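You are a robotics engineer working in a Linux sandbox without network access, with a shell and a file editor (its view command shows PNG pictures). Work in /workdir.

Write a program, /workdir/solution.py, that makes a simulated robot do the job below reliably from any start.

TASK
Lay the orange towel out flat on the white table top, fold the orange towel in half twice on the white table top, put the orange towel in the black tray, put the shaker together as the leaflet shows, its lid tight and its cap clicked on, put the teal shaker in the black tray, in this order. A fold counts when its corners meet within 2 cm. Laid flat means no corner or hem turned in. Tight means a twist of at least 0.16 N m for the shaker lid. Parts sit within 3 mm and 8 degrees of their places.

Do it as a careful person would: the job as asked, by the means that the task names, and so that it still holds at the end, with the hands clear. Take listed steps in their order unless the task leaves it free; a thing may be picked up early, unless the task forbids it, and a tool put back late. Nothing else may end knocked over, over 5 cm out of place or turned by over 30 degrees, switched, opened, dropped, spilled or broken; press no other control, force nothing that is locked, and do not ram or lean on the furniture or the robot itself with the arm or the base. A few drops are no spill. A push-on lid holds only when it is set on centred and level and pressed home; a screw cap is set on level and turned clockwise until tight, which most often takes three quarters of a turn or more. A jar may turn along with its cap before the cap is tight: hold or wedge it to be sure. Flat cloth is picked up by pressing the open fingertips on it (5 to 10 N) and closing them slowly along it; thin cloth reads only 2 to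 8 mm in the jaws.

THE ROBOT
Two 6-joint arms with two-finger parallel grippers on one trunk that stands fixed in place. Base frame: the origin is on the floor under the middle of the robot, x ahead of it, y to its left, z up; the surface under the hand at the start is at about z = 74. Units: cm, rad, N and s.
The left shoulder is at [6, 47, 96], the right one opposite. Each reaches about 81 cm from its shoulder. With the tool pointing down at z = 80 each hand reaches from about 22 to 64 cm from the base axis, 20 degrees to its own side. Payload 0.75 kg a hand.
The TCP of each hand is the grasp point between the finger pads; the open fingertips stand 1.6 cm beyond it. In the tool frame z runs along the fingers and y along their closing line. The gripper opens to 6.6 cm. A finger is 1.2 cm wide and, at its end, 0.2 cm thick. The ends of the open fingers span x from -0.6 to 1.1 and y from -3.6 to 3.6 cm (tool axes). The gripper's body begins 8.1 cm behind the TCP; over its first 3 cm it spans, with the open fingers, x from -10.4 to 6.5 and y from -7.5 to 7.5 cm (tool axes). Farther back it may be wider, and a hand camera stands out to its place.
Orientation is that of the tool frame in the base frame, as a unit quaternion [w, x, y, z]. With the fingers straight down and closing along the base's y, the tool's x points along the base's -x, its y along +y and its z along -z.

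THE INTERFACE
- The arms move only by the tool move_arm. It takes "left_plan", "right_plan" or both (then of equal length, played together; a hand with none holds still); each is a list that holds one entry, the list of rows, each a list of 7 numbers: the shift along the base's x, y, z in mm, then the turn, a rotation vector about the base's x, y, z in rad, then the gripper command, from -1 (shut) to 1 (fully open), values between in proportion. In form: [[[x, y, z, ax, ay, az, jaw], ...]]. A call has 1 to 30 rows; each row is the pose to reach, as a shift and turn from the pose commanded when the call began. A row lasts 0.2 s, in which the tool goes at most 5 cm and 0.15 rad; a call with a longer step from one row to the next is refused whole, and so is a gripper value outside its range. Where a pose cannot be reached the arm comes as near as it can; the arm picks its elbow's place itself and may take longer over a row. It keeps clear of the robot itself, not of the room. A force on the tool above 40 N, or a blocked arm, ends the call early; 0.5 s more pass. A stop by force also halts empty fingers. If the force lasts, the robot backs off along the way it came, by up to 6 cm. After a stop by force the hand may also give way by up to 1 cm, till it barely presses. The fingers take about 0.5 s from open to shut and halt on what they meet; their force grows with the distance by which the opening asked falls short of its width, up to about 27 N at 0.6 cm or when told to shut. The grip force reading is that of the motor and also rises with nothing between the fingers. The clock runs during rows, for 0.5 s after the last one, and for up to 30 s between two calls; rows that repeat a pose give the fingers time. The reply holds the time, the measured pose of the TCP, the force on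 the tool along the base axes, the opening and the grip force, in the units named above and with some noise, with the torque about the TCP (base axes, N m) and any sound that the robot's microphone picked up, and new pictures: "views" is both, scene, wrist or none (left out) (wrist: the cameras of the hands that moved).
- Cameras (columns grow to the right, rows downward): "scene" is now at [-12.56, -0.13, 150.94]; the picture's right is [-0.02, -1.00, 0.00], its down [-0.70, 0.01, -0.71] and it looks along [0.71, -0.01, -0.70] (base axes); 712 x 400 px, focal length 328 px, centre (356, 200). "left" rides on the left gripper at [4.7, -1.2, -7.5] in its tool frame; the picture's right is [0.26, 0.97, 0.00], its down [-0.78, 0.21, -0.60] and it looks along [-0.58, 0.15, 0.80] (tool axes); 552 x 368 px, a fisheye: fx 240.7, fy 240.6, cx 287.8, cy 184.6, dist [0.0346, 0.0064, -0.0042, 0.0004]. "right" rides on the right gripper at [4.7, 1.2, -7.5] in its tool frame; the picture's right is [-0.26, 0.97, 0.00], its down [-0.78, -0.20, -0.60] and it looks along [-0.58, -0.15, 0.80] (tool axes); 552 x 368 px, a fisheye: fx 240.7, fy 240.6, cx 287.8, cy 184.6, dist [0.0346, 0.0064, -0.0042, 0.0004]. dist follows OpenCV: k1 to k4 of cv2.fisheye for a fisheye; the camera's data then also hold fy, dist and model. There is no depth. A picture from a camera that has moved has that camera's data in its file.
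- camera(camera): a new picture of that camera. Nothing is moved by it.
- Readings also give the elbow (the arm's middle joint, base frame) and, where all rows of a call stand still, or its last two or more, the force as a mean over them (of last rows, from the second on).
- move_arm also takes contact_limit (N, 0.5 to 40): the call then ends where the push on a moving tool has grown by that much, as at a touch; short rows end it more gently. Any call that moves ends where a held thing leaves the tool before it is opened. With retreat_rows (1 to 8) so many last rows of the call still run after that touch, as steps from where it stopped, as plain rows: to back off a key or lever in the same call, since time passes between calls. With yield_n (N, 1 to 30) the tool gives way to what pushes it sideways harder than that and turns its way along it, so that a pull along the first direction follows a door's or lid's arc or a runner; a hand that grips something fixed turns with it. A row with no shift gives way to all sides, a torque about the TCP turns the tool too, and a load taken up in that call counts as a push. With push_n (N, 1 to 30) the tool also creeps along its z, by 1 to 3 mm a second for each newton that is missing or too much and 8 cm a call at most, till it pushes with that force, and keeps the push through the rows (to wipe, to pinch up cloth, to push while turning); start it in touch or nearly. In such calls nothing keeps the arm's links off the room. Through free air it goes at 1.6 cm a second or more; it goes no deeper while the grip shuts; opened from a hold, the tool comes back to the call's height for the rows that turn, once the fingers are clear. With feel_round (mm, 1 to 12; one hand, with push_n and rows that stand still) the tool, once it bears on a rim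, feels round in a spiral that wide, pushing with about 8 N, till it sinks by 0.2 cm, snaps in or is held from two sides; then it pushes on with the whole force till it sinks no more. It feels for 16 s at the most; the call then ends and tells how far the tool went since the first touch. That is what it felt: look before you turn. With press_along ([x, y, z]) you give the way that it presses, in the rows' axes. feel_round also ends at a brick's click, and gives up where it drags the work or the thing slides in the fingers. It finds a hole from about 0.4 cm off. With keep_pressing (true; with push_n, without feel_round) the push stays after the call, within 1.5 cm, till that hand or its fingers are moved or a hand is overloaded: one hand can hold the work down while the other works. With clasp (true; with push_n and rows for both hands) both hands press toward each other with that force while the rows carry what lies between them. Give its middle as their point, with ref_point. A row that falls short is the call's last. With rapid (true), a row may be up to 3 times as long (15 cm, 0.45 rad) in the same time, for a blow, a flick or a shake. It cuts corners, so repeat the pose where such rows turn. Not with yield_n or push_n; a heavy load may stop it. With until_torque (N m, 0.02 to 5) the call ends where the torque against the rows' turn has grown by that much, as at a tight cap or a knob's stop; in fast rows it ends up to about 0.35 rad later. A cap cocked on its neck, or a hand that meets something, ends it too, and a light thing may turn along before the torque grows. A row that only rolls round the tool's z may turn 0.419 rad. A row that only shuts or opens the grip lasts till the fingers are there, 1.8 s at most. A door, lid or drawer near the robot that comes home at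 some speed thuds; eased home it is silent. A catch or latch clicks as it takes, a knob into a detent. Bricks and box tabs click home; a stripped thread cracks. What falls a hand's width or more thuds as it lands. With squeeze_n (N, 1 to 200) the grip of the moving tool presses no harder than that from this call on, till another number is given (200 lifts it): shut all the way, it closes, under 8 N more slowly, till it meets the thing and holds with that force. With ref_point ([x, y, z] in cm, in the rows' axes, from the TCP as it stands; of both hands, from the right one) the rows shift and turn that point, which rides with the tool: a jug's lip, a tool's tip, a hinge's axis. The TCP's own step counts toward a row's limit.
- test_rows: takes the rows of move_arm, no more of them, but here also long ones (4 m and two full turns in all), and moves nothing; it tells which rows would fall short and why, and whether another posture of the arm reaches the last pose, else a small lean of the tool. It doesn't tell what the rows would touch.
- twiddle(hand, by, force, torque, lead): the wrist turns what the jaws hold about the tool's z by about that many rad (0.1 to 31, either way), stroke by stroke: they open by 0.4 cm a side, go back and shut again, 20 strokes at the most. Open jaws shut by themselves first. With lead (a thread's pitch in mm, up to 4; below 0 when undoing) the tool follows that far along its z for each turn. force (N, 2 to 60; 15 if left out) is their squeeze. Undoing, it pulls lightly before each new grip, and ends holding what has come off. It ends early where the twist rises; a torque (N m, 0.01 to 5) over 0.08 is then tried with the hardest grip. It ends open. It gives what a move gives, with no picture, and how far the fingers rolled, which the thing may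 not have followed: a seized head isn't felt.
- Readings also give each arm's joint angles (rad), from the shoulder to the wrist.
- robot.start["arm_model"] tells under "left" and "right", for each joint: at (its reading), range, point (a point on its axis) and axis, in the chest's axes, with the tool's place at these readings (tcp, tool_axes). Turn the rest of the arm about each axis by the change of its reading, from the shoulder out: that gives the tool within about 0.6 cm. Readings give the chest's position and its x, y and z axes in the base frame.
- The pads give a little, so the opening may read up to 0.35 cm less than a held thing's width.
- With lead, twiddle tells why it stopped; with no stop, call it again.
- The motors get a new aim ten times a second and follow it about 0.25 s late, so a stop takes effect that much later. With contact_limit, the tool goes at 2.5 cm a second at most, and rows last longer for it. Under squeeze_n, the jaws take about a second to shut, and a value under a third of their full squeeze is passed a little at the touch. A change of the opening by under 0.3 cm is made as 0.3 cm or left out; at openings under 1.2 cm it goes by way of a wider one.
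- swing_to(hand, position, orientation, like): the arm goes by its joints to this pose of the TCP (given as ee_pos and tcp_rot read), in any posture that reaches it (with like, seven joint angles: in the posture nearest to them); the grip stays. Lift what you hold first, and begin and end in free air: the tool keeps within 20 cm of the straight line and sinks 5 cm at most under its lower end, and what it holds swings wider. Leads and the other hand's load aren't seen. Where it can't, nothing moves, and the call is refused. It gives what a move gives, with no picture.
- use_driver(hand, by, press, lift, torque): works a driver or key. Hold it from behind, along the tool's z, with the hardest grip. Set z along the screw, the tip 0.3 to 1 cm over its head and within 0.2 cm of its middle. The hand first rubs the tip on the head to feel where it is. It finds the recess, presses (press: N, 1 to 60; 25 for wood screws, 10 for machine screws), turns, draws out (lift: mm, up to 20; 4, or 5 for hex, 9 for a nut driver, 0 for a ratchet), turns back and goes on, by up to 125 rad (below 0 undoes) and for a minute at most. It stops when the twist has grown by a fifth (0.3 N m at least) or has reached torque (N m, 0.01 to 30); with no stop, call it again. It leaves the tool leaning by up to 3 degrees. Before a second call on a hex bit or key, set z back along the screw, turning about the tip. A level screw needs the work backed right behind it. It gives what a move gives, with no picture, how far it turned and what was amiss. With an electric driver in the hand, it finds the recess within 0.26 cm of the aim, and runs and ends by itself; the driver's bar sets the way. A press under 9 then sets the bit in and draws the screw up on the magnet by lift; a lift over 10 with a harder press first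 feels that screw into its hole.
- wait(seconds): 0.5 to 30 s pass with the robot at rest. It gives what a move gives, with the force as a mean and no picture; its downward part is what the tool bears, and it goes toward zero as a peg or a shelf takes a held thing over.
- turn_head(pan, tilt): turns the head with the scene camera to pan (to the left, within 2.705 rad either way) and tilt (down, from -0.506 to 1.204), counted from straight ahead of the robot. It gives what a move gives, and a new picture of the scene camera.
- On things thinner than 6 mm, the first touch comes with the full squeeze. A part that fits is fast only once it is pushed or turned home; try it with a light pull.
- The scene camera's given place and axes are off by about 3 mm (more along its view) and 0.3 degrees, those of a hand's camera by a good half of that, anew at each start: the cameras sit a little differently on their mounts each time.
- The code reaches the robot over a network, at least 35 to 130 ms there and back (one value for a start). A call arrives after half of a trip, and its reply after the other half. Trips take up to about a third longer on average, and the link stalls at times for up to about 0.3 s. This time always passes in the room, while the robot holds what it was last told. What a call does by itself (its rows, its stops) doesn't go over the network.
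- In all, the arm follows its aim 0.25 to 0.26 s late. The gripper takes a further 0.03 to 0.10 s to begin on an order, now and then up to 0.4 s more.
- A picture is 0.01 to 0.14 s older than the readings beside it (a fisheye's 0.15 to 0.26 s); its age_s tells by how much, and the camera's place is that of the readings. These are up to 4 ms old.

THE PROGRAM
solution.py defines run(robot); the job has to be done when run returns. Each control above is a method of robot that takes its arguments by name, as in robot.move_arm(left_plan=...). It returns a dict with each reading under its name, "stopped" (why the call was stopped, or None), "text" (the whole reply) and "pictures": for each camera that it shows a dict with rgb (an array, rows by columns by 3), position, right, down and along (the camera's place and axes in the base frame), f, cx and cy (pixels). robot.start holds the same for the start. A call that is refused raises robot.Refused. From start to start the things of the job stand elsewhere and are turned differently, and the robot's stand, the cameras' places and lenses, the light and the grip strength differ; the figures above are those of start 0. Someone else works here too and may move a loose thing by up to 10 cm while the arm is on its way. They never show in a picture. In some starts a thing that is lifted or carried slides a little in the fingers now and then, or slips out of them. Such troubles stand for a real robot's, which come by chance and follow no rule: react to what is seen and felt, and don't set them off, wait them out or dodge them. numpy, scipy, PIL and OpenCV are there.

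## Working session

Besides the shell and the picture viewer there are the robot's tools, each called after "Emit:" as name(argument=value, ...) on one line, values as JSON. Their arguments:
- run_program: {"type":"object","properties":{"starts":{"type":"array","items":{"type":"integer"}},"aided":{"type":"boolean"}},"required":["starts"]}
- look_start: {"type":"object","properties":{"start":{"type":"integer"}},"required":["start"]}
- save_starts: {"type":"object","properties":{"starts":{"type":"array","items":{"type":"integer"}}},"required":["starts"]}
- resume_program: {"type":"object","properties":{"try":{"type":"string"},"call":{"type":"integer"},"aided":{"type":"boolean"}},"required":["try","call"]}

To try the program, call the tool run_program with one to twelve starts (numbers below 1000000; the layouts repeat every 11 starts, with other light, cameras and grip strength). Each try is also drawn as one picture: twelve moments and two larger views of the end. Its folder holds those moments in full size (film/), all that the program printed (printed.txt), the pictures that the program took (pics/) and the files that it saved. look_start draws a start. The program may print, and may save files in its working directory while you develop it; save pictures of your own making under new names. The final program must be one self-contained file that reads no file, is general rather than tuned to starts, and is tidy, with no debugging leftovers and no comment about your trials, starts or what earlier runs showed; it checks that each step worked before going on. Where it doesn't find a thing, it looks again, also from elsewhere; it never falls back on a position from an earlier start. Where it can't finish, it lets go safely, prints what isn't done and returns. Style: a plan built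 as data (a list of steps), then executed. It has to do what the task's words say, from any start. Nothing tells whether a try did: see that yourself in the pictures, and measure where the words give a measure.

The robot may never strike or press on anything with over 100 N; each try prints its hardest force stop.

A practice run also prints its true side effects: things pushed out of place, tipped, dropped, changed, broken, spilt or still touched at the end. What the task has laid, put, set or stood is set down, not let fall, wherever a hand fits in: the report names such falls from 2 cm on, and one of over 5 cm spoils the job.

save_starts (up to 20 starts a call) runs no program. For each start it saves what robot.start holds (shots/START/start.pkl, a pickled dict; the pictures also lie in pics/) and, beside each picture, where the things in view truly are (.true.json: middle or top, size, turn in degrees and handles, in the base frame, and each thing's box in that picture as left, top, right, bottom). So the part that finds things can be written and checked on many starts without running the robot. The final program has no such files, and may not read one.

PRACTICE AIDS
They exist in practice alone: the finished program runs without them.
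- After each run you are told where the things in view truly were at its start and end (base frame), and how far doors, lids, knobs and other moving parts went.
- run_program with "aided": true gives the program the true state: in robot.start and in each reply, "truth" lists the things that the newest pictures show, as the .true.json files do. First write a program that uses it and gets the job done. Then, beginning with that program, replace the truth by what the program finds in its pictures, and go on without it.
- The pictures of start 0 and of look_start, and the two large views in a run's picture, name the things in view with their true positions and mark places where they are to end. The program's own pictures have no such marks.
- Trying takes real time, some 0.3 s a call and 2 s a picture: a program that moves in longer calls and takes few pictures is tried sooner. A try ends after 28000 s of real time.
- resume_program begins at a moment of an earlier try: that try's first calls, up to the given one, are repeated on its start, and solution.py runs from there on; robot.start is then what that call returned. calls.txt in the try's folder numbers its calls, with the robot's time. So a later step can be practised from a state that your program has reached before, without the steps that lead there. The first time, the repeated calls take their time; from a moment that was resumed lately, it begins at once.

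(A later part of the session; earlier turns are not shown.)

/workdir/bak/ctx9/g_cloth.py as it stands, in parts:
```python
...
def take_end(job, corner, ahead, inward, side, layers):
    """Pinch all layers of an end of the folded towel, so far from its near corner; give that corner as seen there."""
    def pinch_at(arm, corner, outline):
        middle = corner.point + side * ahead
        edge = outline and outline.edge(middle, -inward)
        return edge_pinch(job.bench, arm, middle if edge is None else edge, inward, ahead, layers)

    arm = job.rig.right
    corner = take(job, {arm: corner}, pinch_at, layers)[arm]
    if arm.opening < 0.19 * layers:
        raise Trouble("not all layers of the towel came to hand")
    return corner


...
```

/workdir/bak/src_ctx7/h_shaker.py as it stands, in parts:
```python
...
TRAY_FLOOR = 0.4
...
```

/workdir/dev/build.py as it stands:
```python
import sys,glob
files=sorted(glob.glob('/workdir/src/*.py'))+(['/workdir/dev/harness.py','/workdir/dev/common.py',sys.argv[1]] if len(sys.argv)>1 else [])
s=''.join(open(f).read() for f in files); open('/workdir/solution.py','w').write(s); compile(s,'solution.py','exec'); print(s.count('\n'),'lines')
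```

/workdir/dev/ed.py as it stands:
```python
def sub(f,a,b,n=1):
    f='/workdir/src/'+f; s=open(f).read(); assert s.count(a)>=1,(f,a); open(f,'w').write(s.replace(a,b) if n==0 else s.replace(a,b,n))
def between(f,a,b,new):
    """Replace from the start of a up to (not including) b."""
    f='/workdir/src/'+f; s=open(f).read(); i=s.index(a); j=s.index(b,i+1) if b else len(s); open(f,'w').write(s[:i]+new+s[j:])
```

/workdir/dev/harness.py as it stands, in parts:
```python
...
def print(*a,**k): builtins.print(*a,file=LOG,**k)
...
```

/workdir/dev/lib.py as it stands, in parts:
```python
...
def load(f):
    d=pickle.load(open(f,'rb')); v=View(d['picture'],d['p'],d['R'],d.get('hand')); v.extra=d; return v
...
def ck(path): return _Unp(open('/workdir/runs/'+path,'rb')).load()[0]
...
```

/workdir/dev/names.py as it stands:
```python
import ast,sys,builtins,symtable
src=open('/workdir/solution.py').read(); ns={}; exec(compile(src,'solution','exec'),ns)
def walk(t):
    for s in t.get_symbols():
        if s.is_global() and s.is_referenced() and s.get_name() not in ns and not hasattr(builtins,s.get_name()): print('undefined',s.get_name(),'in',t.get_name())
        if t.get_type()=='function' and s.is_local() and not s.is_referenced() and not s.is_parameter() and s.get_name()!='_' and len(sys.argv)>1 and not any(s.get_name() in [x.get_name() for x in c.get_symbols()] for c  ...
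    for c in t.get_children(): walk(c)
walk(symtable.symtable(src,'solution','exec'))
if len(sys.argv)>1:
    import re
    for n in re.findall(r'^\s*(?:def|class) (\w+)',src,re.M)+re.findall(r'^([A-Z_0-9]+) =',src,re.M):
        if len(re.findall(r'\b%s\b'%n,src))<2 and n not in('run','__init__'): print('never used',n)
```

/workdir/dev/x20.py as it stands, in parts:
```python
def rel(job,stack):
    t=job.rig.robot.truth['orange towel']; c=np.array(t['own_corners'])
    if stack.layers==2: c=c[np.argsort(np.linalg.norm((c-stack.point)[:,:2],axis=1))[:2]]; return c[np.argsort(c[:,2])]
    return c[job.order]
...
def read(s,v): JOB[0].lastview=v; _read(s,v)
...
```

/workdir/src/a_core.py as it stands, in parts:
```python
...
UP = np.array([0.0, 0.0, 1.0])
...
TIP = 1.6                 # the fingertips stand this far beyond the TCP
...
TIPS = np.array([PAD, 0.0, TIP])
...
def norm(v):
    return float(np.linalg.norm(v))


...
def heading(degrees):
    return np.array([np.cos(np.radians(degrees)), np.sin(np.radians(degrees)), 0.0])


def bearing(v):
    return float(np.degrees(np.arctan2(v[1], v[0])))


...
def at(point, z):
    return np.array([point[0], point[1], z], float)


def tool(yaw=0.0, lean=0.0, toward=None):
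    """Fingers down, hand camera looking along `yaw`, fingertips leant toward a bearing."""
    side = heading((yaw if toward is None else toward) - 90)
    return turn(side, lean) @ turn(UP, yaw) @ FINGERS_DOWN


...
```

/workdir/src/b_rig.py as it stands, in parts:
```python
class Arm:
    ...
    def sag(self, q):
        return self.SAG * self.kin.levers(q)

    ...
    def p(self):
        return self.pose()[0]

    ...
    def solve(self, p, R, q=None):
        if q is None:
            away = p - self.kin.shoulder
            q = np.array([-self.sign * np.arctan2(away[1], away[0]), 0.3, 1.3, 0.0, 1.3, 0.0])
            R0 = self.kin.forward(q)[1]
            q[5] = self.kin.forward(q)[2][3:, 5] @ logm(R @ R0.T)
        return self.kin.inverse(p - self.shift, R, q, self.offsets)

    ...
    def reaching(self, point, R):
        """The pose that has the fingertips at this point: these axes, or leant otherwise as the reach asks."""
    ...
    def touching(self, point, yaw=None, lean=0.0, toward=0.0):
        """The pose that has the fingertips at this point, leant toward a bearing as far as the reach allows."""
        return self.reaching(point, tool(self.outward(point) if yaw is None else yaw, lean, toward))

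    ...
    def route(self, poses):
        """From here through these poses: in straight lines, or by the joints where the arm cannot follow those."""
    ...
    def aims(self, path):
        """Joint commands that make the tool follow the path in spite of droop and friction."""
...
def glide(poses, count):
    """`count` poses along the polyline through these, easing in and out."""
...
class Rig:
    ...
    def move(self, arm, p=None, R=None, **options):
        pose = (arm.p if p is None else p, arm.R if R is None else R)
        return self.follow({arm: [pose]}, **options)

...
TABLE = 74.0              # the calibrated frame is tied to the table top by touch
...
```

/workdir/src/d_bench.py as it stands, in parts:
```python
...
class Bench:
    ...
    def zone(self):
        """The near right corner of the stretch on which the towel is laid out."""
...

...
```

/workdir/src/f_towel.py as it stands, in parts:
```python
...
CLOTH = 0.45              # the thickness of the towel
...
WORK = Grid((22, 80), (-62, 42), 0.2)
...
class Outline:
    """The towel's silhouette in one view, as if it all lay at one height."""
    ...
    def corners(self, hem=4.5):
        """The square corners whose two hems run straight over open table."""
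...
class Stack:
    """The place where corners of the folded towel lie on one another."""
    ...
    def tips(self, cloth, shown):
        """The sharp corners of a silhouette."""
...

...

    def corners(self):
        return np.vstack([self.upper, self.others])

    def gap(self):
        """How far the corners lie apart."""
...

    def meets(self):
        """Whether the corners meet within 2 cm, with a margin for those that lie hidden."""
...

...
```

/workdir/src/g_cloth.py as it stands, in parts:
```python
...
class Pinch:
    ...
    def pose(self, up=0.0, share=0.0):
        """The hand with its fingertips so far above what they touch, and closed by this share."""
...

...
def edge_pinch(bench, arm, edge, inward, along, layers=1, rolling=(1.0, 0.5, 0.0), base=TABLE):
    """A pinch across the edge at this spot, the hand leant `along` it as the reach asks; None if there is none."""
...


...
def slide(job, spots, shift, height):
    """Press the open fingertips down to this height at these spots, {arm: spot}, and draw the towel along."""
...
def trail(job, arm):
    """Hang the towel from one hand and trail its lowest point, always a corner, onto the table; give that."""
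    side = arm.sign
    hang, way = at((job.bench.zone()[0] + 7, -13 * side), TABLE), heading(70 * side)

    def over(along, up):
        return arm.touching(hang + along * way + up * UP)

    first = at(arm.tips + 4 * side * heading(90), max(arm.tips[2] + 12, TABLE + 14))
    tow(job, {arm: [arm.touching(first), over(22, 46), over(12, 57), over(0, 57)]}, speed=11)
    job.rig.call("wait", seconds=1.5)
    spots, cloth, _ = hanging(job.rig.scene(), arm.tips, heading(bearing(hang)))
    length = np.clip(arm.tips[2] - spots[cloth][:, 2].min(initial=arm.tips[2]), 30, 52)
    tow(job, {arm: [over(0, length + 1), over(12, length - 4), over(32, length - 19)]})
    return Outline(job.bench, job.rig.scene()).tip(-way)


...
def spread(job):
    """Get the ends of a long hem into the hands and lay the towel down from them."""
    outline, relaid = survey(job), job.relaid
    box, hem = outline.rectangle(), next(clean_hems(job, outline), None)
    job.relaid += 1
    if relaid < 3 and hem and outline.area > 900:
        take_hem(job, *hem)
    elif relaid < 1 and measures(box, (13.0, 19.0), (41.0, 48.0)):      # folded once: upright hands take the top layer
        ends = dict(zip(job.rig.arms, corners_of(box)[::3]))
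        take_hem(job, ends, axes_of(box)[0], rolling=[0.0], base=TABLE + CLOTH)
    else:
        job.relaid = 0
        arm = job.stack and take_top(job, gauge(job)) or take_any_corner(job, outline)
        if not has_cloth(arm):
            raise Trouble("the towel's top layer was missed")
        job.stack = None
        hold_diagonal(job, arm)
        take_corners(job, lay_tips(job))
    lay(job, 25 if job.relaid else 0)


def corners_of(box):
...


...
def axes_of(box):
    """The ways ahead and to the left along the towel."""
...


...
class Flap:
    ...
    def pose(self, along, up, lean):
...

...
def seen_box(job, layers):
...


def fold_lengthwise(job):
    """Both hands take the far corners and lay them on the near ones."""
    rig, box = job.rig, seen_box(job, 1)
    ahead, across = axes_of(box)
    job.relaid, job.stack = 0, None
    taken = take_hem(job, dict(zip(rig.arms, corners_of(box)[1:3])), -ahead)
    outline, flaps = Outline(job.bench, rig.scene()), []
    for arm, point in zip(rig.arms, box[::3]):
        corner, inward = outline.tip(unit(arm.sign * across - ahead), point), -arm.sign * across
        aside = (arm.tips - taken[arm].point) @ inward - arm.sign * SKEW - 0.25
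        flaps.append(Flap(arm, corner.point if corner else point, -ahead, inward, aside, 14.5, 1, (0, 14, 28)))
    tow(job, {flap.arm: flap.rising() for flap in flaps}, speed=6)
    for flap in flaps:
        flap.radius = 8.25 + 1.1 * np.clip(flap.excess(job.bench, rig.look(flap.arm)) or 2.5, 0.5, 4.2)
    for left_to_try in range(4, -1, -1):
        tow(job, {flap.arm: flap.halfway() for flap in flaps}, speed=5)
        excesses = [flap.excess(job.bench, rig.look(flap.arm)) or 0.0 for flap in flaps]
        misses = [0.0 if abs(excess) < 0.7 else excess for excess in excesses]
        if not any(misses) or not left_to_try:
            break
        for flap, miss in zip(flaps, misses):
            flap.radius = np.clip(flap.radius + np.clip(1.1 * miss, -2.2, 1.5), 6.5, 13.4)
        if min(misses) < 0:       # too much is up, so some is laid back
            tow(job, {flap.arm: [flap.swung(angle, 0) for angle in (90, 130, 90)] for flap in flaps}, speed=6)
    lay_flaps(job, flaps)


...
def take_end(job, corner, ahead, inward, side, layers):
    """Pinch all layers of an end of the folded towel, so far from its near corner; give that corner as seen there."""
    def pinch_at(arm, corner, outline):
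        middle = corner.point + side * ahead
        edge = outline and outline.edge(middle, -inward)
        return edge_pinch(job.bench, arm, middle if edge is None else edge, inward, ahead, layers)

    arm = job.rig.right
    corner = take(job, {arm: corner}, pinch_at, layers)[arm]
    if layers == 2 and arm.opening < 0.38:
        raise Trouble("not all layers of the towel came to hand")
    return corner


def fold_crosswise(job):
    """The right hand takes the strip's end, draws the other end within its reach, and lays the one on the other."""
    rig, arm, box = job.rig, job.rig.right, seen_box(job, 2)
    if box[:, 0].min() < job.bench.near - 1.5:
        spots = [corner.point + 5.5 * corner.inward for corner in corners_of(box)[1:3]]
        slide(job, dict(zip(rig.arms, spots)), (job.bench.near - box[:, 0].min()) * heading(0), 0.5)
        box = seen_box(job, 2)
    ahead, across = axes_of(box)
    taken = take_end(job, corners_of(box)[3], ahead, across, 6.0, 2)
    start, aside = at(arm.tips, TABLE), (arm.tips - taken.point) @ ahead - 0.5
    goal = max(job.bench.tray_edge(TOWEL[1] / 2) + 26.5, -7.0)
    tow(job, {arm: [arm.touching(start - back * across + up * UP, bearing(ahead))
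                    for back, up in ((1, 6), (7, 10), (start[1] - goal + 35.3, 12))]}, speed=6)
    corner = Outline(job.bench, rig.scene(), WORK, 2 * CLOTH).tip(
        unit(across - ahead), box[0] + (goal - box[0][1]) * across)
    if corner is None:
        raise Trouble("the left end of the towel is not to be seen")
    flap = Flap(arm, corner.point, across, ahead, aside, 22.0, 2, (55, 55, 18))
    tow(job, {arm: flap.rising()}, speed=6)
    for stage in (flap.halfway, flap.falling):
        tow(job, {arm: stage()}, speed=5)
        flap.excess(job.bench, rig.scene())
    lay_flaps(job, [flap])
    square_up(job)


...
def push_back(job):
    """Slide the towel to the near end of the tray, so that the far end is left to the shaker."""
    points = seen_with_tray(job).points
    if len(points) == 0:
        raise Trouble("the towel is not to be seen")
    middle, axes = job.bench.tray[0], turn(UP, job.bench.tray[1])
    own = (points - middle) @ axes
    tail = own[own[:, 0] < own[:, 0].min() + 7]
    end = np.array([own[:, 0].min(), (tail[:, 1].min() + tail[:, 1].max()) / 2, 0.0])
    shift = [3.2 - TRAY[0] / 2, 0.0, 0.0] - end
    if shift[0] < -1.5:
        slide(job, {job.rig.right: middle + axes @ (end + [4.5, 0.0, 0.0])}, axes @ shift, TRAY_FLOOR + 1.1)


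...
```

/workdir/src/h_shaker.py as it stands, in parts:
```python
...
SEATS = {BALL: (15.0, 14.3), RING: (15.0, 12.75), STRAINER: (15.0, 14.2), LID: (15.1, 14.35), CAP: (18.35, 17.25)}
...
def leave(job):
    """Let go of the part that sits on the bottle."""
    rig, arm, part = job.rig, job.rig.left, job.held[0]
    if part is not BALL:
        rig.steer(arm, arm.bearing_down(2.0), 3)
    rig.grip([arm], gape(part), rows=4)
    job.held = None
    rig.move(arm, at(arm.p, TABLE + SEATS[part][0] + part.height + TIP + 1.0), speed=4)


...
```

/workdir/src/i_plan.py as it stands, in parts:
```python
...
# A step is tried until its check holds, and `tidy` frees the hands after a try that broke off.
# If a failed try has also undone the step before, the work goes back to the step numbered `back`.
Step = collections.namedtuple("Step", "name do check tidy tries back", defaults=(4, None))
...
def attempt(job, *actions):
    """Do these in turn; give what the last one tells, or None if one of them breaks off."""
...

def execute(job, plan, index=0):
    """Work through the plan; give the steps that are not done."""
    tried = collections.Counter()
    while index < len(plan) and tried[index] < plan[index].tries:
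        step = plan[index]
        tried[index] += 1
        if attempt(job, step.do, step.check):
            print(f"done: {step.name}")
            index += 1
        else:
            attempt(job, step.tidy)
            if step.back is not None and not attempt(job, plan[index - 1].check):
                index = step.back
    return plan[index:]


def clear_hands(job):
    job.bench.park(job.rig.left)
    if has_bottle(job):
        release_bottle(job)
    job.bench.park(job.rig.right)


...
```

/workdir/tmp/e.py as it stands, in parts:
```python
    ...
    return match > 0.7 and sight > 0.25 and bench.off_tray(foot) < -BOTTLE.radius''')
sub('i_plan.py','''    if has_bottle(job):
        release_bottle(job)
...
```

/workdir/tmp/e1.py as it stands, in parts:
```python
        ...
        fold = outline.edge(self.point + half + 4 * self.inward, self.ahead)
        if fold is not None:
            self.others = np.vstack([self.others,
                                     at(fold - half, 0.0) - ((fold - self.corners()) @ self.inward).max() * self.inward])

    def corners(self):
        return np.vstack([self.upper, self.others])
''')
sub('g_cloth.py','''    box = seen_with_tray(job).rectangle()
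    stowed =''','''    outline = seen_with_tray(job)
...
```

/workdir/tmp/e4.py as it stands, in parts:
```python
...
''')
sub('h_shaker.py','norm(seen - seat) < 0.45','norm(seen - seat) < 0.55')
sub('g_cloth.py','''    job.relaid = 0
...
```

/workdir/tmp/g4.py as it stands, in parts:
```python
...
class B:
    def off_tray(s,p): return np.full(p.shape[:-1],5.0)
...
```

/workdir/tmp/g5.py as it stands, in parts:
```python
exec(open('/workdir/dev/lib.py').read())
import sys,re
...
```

```bash
cd /workdir; grep -hE "^PINCH \[\('r', [23]," runs/05[678]_start*/log.txt | cut -c1-100 | awk '{print $3,$4,$5,$6,$7,$9}' | sort | tr '\n' ';'; echo; python3 - <<'E'
exec(open('/workdir/dev/lib.py').read())
for d in sorted(glob.glob('/workdir/runs/05[68]_start*/ck_fold_lengthwise.pkl')):
    job=ck(d[14:]); b=job.bench
    f=[g for g in sorted(glob.glob(d[:-22]+'v/*fold_lengthwise_scene.pkl'))][-1]; v=load(f)
    c=np.array(v.extra['truth']['own_corners']); r=c[np.argsort(c[:,1])[:2]]; p=at(r[np.argmin(r[:,1])],74)
    ah,ac=heading(0),heading(90)
    print(d[14:25],p[:2],'off %.1f'%b.off_tray(p+6*ah),[edge_pinch(b,job.rig.right,p+6*ah-m*ac,ac,ah,2,rolling=[1.0]) is not None for m in(0,0.7,-2.3)])
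E
```

```text
2, [34.3, -20.9], 18.0, 0, 0.45)];2, [34.8, -20.2], 18.0, 0, 0.68)];2, [34.8, -20.8], 18.0, 0, 0.43)];2, [34.9, -18.6], 18.0, 0, 0.32)];2, [34.9, -19.8], 18.0, 0, 0.45)];2, [35.0, -20.3], 18.0, 0, 0.26)];2, [35.3, -17.6], 18.0, 0, 0.46)];2, [35.5, -18.3], 18.0, 0, 0.26)];2, [35.6, -20.6], 18.0, 0, 0.48)];2, [35.8, -21.5], 18.0, 0, 0.69)];2, [35.9, -19.9], 18.0, 0, 0.67)];2, [36.1, -20.8], 18.0, 0, 0.67)];2, [36.2, -18.4], 18.0, 0, 0.49)];2, [36.2, -20.1], 18.0, 0, 0.58)];2, [36.3, -15.9], 18.0, 0, 0.86)];2, [36.3, -17.4], 0.0, 0, 0.5)];2, [36.3, -19.5], 18.0, 0, 0.48)];2, [36.3, -20.7], 18.0, 0, 0.48)];2, [36.4, -15.6], 18.0, 0, 0.23)];2, [36.4, -17.6], 18.0, 0, 0.0)];2, [36.4, -17.6], 18.0, 0, 0.0)];2, [36.4, -17.6], 18.0, 0, 0.0)];2, [36.4, -20.8], 18.0, 0, 0.74)];2, [36.7, -15.2], 18.0, 0, 0.32)];2, [36.8, -20.4], 18.0, 0, 0.53)];2, [37.1, -19.9], 18.0, 0, 0.49)];2, [37.5, -18.0], 18.0, 0, 0.47)];2, [37.5, -19.1], 18.0, 0, 0.48)];2, [37.5, -19.5], 18.0, 0, 0.46)];2, [37.7, -21.0], 18.0, 0, 0.63)];2, [38.5, -16.5], 18.0, 0, 0.48)];3, [33.2, -16.3], 20.0, 0, 1.03)];3, [33.7, -24.4], 20.0, 0, 0.99)];3, [34.0, -15.4], 20.0, 0, 1.01)];3, [34.5, -20.9], 20.0, 0, 0.27)];3, [34.6, -21.9], 20.0, 0, 0.91)];3, [35.8, -16.1], 20.0, 0, 1.08)];3, [35.9, -19.9], 20.0, 0, 0.26)];3, [35.9, -23.2], 20.0, 0, 0.84)];3, [36.0, -20.3], 20.0, 0, 0.9)];3, [36.1, -17.0], 20.0, 0, 0.99)];3, [36.5, -18.1], 20.0, 0, 1.02)];3, [36.6, -17.8], 20.0, 0, 0.85)];3, [36.7, -12.5], 20.0, 0, 0.99)];3, [36.8, -21.3], 20.0, 0, 0.92)];3, [37.0, -19.1], 20.0, 0, 1.1)];3, [37.0, -20.4], 20.0, 0, 0.83)];3, [37.1, -16.9], 20.0, 0, 1.17)];3, [37.6, -17.7], 20.0, 0, 0.81)];3, [37.8, -19.8], 20.0, 0, 0.9)];3, [37.9, -17.0], 20.0, 0, 0.26)];3, [37.9, -19.9], 20.0, 0, 0.0)];3, [37.9, -19.9], 20.0, 0,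 0.0)];3, [37.9, -20.1], 20.0, 0, 0.0)];3, [38.0, -23.3], 20.0, 0, 0.89)];3, [38.1, -20.1], 20.0, 0, 0.0)];3, [38.2, -16.8], 20.0, 0, 0.9)];3, [38.7, -18.7], 20.0, 0, 0.0)];3, [38.8, -15.2], 20.0, 0, 1.06)];3, [38.9, -18.3], 20.0, 0, 0.0)];3, [39.3, -23.6], 20.0, 0, 0.96)];3, [39.6, -19.3], 20.0, 0, 0.73)];3, [58.5, -42.8], 20.0, 0, 0.38)];3, [61.2, -40.2], 20.0, 11, 0.8)];3, [61.4, -37.7], 20.0, 21, 0.69)];
056_start35 [ 43.6 -51.8] off -5.6 [True, True, True]
056_start36 [ 61.1 -24.3] off 0.6 [False, False, False]
056_start38 [ 26.4 -23.1] off 10.7 [True, True, True]
056_start40 [ 28.1 -25.1] off 5.2 [True, True, True]
056_start41 [ 30.8 -22.1] off 5.3 [True, True, True]
056_start43 [ 29.8 -24.4] off 2.9 [True, False, True]
056_start44 [ 29.4 -25. ] off 3.2 [True, False, True]
056_start45 [ 31.6 -24.4] off 6.2 [True, True, True]
058_start46 [ 30.  -25.4] off 8.6 [True, True, True]
058_start47 [ 30.5 -22.3] off 7.4 [True, True, True]
058_start48 [ 30.4 -21.4] off 2.8 [False, False, True]
058_start49 [ 27.3 -24.6] off 9.4 [True, True, True]
058_start50 [ 31.6 -24.2] off 4.7 [True, True, True]
058_start51 [ 28.3 -24.1] off 5.7 [True, True, True]
058_start52 [ 29.7 -21.8] off 6.0 [True, True, True]
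058_start53 [ 29.5 -24.8] off 4.1 [True, True, True]
058_start54 [ 31.9 -23.6] off 3.7 [True, True, True]
058_start55 [ 32.3 -25.9] off 2.0 [False, False, True]
058_start56 [ 30.9 -26.1] off 4.3 [True, True, True]
058_start57 [ 30.  -25.8] off 7.3 [True, True, True]
```

```bash
cd /workdir; grep -E -A14 "^PINCH \[\('r', 3,.*(0\.2[67]|0\.73|0\.8[0-9]?)\)" runs/05[678]_start*/log.txt | grep -E "PINCH \[\('r', 3|trouble|STACK|CHECK" | cut -c6-150
```

```text
056_start34/log.txt:PINCH [('r', 3, [35.9, -19.9], 20.0, 0, 5.0, 0.26)]
056_start34/log.txt-trouble: the towel does not lie folded in four
056_start34/log.txt-trouble: the towel does not lie folded in four
056_start34/log.txt-CHECK make_room True c760 t1413
056_start34/log.txt:PINCH [('r', 3, [61.2, -40.2], 20.0, 11, 5.0, 0.8)]
056_start34/log.txt-trouble: the towel does not lie folded in four
056_start34/log.txt-trouble: the towel does not lie folded in four
056_start34/log.txt-CHECK make_room True c783 t1458
056_start35/log.txt:PINCH [('r', 3, [38.0, -23.3], 20.0, 0, 5.0, 0.89)]
056_start35/log.txt-trouble: the towel does not lie folded in four
056_start35/log.txt-trouble: the towel does not lie folded in four
056_start35/log.txt-CHECK make_room True c690 t1335
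056_start36/log.txt:PINCH [('r', 3, [39.6, -19.3], 20.0, 0, 5.0, 0.73)]
056_start36/log.txt-trouble: the towel does not lie folded in four
056_start36/log.txt-trouble: the towel does not lie folded in four
056_start36/log.txt-CHECK make_room True c526 t899
056_start37/log.txt:PINCH [('r', 3, [37.9, -17.0], 20.0, 0, 5.0, 0.26)]
056_start37/log.txt-trouble: the towel does not lie folded in four
056_start37/log.txt-trouble: the towel does not lie folded in four
056_start37/log.txt-CHECK make_room True c749 t1411
056_start44/log.txt:PINCH [('r', 3, [37.6, -17.7], 20.0, 0, 5.0, 0.81)]
056_start44/log.txt-trouble: the towel does not lie folded in four
056_start44/log.txt-trouble: the towel does not lie folded in four
056_start44/log.txt-CHECK make_room True c387 t749
056_start45/log.txt:PINCH [('r', 3, [37.0, -20.4], 20.0, 0, 5.0, 0.83)]
056_start45/log.txt-trouble: the towel does not lie folded in four
056_start45/log.txt-trouble: the towel does not lie folded in four
056_start45/log.txt-CHECK make_room True c585 t1128
056_start45/log.txt:PINCH [('r', 3, [34.5, -20.9], 20.0, 0, 5.0, 0.27)]
056_start45/log.txt-trouble: the towel does not lie folded in four
056_start45/log.txt-trouble: the towel does not lie folded in four
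056_start45/log.txt-CHECK make_room True c716 t1395
058_start49/log.txt:PINCH [('r', 3, [35.9, -23.2], 20.0, 0, 5.0, 0.84)]
058_start49/log.txt-STACK 4 floor 0.4 r c358 gap 1.60 true 2.27 upper [[1.0, -2.5]] others [[0.9, -2.7], [1.3, -1.1]] TRUE [[3.0, -1.2], [2.9, -1
058_start49/log.txt-STACK 4 floor 0.4 r c378 gap 1.12 true 2.37 upper [[0.8, -1.9]] others [[0.6, -2.0], [1.2, -1.1]] TRUE [[2.9, -1.1], [2.7, -1
058_start53/log.txt:PINCH [('r', 3, [36.6, -17.8], 20.0, 0, 5.0, 0.85)]
058_start53/log.txt-STACK 4 floor 0.4 r c596 gap 2.36 true 2.20 upper [[1.0, -2.7]] others [[0.1, -0.5]] TRUE [[0.7, -0.9], [0.3, -0.6], [1.9, -0
058_start53/log.txt-STACK 4 floor 0.4 r c616 gap 1.10 true 1.55 upper [[1.1, 0.1]] others [[0.4, -0.2], [1.2, 0.5]] TRUE [[1.0, -0.6], [0.6, -0.3
```

```bash
cd /workdir; cat >> tmp/e1.py <<'E'
between('g_cloth.py','    if box[:, 0].min() < job.bench.near - 1.5:','    taken = take_end(job, corners_of(box)[3], ahead, across, 6.0, 2)','''    ahead, across = axes_of(box)
    overhang = max(job.bench.near - box[:, 0].min(), 0.0)
    cramped = not edge_pinch(job.bench, arm, box[3] + 6.0 * ahead - 0.4 * across, across, ahead, 2, rolling=[1.0])
    if cramped or overhang > 1.5:
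        spots = [corner.point + 5.5 * corner.inward for corner in corners_of(box)[1:3]]
        slide(job, dict(zip(rig.arms, spots)), overhang * ahead + 2.5 * cramped * across, 0.5)
        box = seen_box(job, 2)
        ahead, across = axes_of(box)
''')
sub('g_cloth.py','''        slide(job, {job.rig.right: middle + axes @ (end + [4.5, 0.0, 0.0])}, axes @ shift, TRAY_FLOOR + 1.1)''',
'''        slide(job, {job.rig.right: middle + axes @ (end + [4.5, 0.0, 0.0])}, axes @ shift, TRAY_FLOOR + 1.1,
              bearing(-axes @ shift))''')
sub('g_cloth.py','if layers == 2 and arm.opening < 0.38:','if arm.opening < 0.19 * layers:')
sub('g_cloth.py','''    first = at(arm.tips + 4 * side * heading(90), max(arm.tips[2] + 12, TABLE + 14))
''','''    lift = 44 if job.bench.off_tray(arm.tips) < 0 else 12           # drawn over the rim, it would drag the tray
    first = arm.tips + 4 * side * heading(90) + lift * UP
''')
sub('g_cloth.py','if relaid < 3 and hem and outline.area > 900:','if relaid < 3 and hem and outline.area > (1200 if relaid else 900):')
sub('h_shaker.py','''    rig.move(arm, at(arm.p, TABLE + SEATS[part][0] + part.height + TIP + 1.0), speed=4)''','''    rig.move(arm, *arm.reaching(at(arm.tips, TABLE + SEATS[part][0] + part.height + 1.0), arm.R), speed=4)''')
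sub('h_shaker.py','+ 78.5','+ 75.5')
between('i_plan.py','def execute','def clear_hands','''def execute(job, plan, index=0):
    """Work through the plan; give the steps that are not done."""
    tried, failed = collections.Counter(), None
    while index < len(plan) and tried[index] < plan[index].tries:
        step = plan[index]
        tried[index] += 1
        if attempt(job, step.do, step.check):
            print(f"done: {step.name}")
            index, failed = index + 1, None
        else:
            attempt(job, step.tidy)
            if step.back is not None and (step is failed or not attempt(job, plan[index - 1].check)):
                index = step.back
            failed = step
    return plan[index:]


''')
sub('i_plan.py','''# If a failed try has also undone the step before, the work goes back to the step numbered `back`.''','''# If a failed try has undone the step before, or is the second in a row, the work goes back to the step numbered `back`.''')
E
python3 tmp/e1.py; grep -n "first = " -A3 src/g_cloth.py | head -30; awk 'length>120{print FILENAME": "FNR}' src/*.py
```

```text
197:    first = arm.tips + 4 * side * heading(90) + lift * UP
198-    tow(job, {arm: [arm.touching(first), over(22, 46), over(12, 57), over(0, 57)]}, speed=11)
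199-    job.rig.call("wait", seconds=1.5)
200-    spots, cloth, _ = hanging(job.rig.scene(), arm.tips, heading(bearing(hang)))
--
412:        first = self.pose(max(self.half - 1.0, self.radius + self.slack + 0.7), up + 0.7, 0.5 * self.leans[2])
413-        return [first] + [self.pose(self.half + beyond, z, 0) for beyond, z in ((1.0, up), (2.4, up), (2.6, 7.0))]
414-
415-    def excess(self, bench, view):
src/f_towel.py: 179
```

```bash
cd /workdir; python3 - <<'E'
import sys; sys.path.insert(0,'/workdir/dev')
from ed import *
sub('i_plan.py','(step is failed or not attempt(job, plan[index - 1].check))','(not attempt(job, plan[index - 1].check) or step is failed)')
between('f_towel.py','        if fold is not None:\n            self.others','    def corners(self):\n        return np.vstack([self.upper','''        if fold is not None:
            to_the_end = ((fold - self.corners()) @ self.inward).max() * self.inward
            self.others = np.vstack([self.others, at(fold - half - to_the_end, 0.0)])

''')
E
cat > tmp/g6.py <<'E'
exec(open('/workdir/dev/lib.py').read())
D=pickle.load(open('/workdir/tmp/g2.pkl','rb'))
class B:
    def off_tray(s,p): return np.full(p.shape[:-1],-5.0)
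for name,f,sc in D:
    if 'st4' not in f: continue
    v=load(f); s=load(sc); pt,ah,inw,n,fl=v.extra['stack']; c=v.extra['corners']
    if not fl: continue
    st=Stack(pt,ah,inw,n,fl); st.read(v); g0=st.gap(); k=len(st.others); m0=(st.corners()@ah).min()
    st.infer_lower(Outline(B(),s,WORK,TRAY_FLOOR+CLOTH))
    print(name,'gap %.2f -> %.2f true %.2f'%(g0,st.gap(),max(norm((a-b)[:2]) for a in c for b in c)),len(st.others)-k,'hid est %.2f true %.2f'%(st.others[-1]@ah-m0,(c[:2]@ah).max()-(c@ah).min()),st.meets())
job=ck('058_start49/ck_stow_towel.pkl'); arm=job.rig.right; b=job.bench
for tip,yaw in (((41,-50,77.5),95),((33,-46,77.5),70),((47,-53,77.5),100),((31,-44,77.5),80)):
    p,R=arm.reaching(np.array(tip,float),tool(yaw)); arm.q=arm.solve(p,R); arm.aim=arm.q+arm.sag(arm.q)
    first=arm.tips-4*heading(90)+44*UP; hang,way=at((b.zone()[0]+7,13),TABLE),heading(-70)
    over=lambda a,u: arm.touching(hang+a*way+u*UP)
    r=arm.route([arm.touching(first),over(22,46),over(12,57),over(0,57)]); A=arm.aims([(*x,None) for x in glide(r,14)])
    print(len(r),[ (lambda P:(P[0]+P[1]@TIPS).round().astype(int).tolist())(arm.pose(a)) for a in A])
E
python3 tmp/g6.py
```

```text
057_start39 gap 1.05 -> 1.33 true 1.35 1 hid est 0.87 true 0.91 True
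058_start46 gap 1.77 -> 2.85 true 3.31 1 hid est 2.25 true 2.73 False
058_start46 gap 0.92 -> 2.55 true 2.98 1 hid est 2.41 true 2.82 False
058_start47 gap 1.38 -> 1.38 true 1.49 1 hid est 0.02 true 1.38 True
058_start48 gap 2.47 -> 2.47 true 2.28 1 hid est 1.11 true 0.89 False
058_start48 gap 0.60 -> 0.61 true 0.72 1 hid est -0.05 true 0.04 True
058_start49 gap 1.60 -> 2.78 true 2.27 1 hid est 2.31 true 1.72 False
058_start49 gap 1.12 -> 2.72 true 2.37 1 hid est 2.55 true 2.10 False
058_start50 gap 1.75 -> 1.89 true 1.60 1 hid est 0.73 true 0.47 False
058_start50 gap 0.07 -> 0.76 true 0.64 1 hid est 0.76 true 0.52 True
058_start51 gap 1.25 -> 1.26 true 1.24 1 hid est 0.19 true 0.35 True
058_start52 gap 0.85 -> 1.00 true 0.86 1 hid est 0.53 true 0.48 True
058_start53 gap 2.36 -> 2.36 true 2.20 1 hid est 0.54 true 0.39 False
058_start53 gap 1.10 -> 1.10 true 1.55 1 hid est 0.62 true 0.40 True
058_start54 gap 1.59 -> 1.68 true 1.34 1 hid est 0.65 true 0.49 True
058_start54 gap 0.18 -> 0.49 true 0.54 1 hid est 0.49 true 0.33 True
058_start56 gap 1.35 -> 1.35 true 1.49 1 hid est 0.32 true 1.03 True
058_start57 gap 1.60 -> 1.64 true 1.55 1 hid est 0.35 true 0.34 True
058_start57 gap 0.56 -> 0.60 true 0.61 1 hid est 0.25 true 0.61 True
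5 [[42, -50, 81], [42, -51, 87], [41, -52, 97], [41, -53, 107], [41, -54, 115], [41, -51, 122], [41, -41, 122], [42, -31, 121], [43, -21, 121], [43, -11, 121], [42, -3, 127], [39, 4, 133], [36, 10, 133], [35, 13, 133]]
5 [[34, -46, 81], [34, -47, 87], [33, -48, 97], [33, -49, 106], [33, -50, 115], [34, -47, 122], [36, -38, 121], [38, -28, 121], [41, -19, 121], [43, -9, 121], [41, -3, 127], [39, 4, 133], [36, 10, 133], [35, 13, 133]]
5 [[48, -53, 81], [48, -54, 88], [47, -55, 97], [47, -56, 106], [47, -56, 115], [47, -55, 122], [46, -44, 122], [45, -34, 122], [45, -23, 121], [44, -12, 121], [42, -4, 126], [39, 4, 133], [37, 10, 132], [35, 13, 133]]
5 [[32, -44, 81], [32, -45, 87], [31, -46, 96], [31, -47, 106], [31, -47, 115], [32, -46, 122], [35, -37, 121], [37, -27, 121], [40, -18, 121], [43, -9, 121], [41, -2, 128], [39, 5, 133], [36, 10, 133], [35, 13, 133]]
```

```bash
cd /workdir; awk 'length>120{print FILENAME": "FNR}' src/*.py; python3 dev/build.py; python3 dev/names.py; python3 -c "import solution; print(len(solution.PLAN))"; grep -nE "truth|start [0-9]|pickle|open\(|TODO|trial" solution.py; head -40 solution.py; mkdir -p bak/ctx14b; cp src/*.py solution.py bak/ctx14b/
```

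```text
2622 lines
undefined x in top
undefined y in top
undefined z in top
undefined way in top
14
697:            trials = [x + step * way for way in ways if abs(x + step * way).max() <= reach]
698:            covers = [cover(trial) for trial in trials]
700:                x, best = trials[int(np.argmax(covers))], max(covers)
"""Spread, fold and stow a towel, then build a shaker and stow it, with two arms.

Units are cm, N and degrees (joints: rad) in the robot's base frame. The job is the
list PLAN at the end of this file; run() executes it step by step.
"""
import collections
import functools
import itertools

import cv2
import numpy as np
from scipy import ndimage
from scipy.optimize import least_squares
from scipy.spatial.transform import Rotation

UP = np.array([0.0, 0.0, 1.0])
FINGERS_DOWN = np.diag([-1.0, 1.0, -1.0])
TIP = 1.6                 # the fingertips stand this far beyond the TCP
PAD = 0.25                # the middle of the pads lies this far along the tool's x
TIPS = np.array([PAD, 0.0, TIP])
FULL_OPENING = 6.6


class Trouble(Exception):
    """A step cannot be finished."""


# ---------------------------------------------------------------- geometry

def unit(v):
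    v = np.asarray(v, float)
    return v / np.maximum(np.linalg.norm(v, axis=-1, keepdims=True), 1e-12)


def norm(v):
    return float(np.linalg.norm(v))


def expm(rotvec):
    return cv2.Rodrigues(np.asarray(rotvec, float))[0]
```

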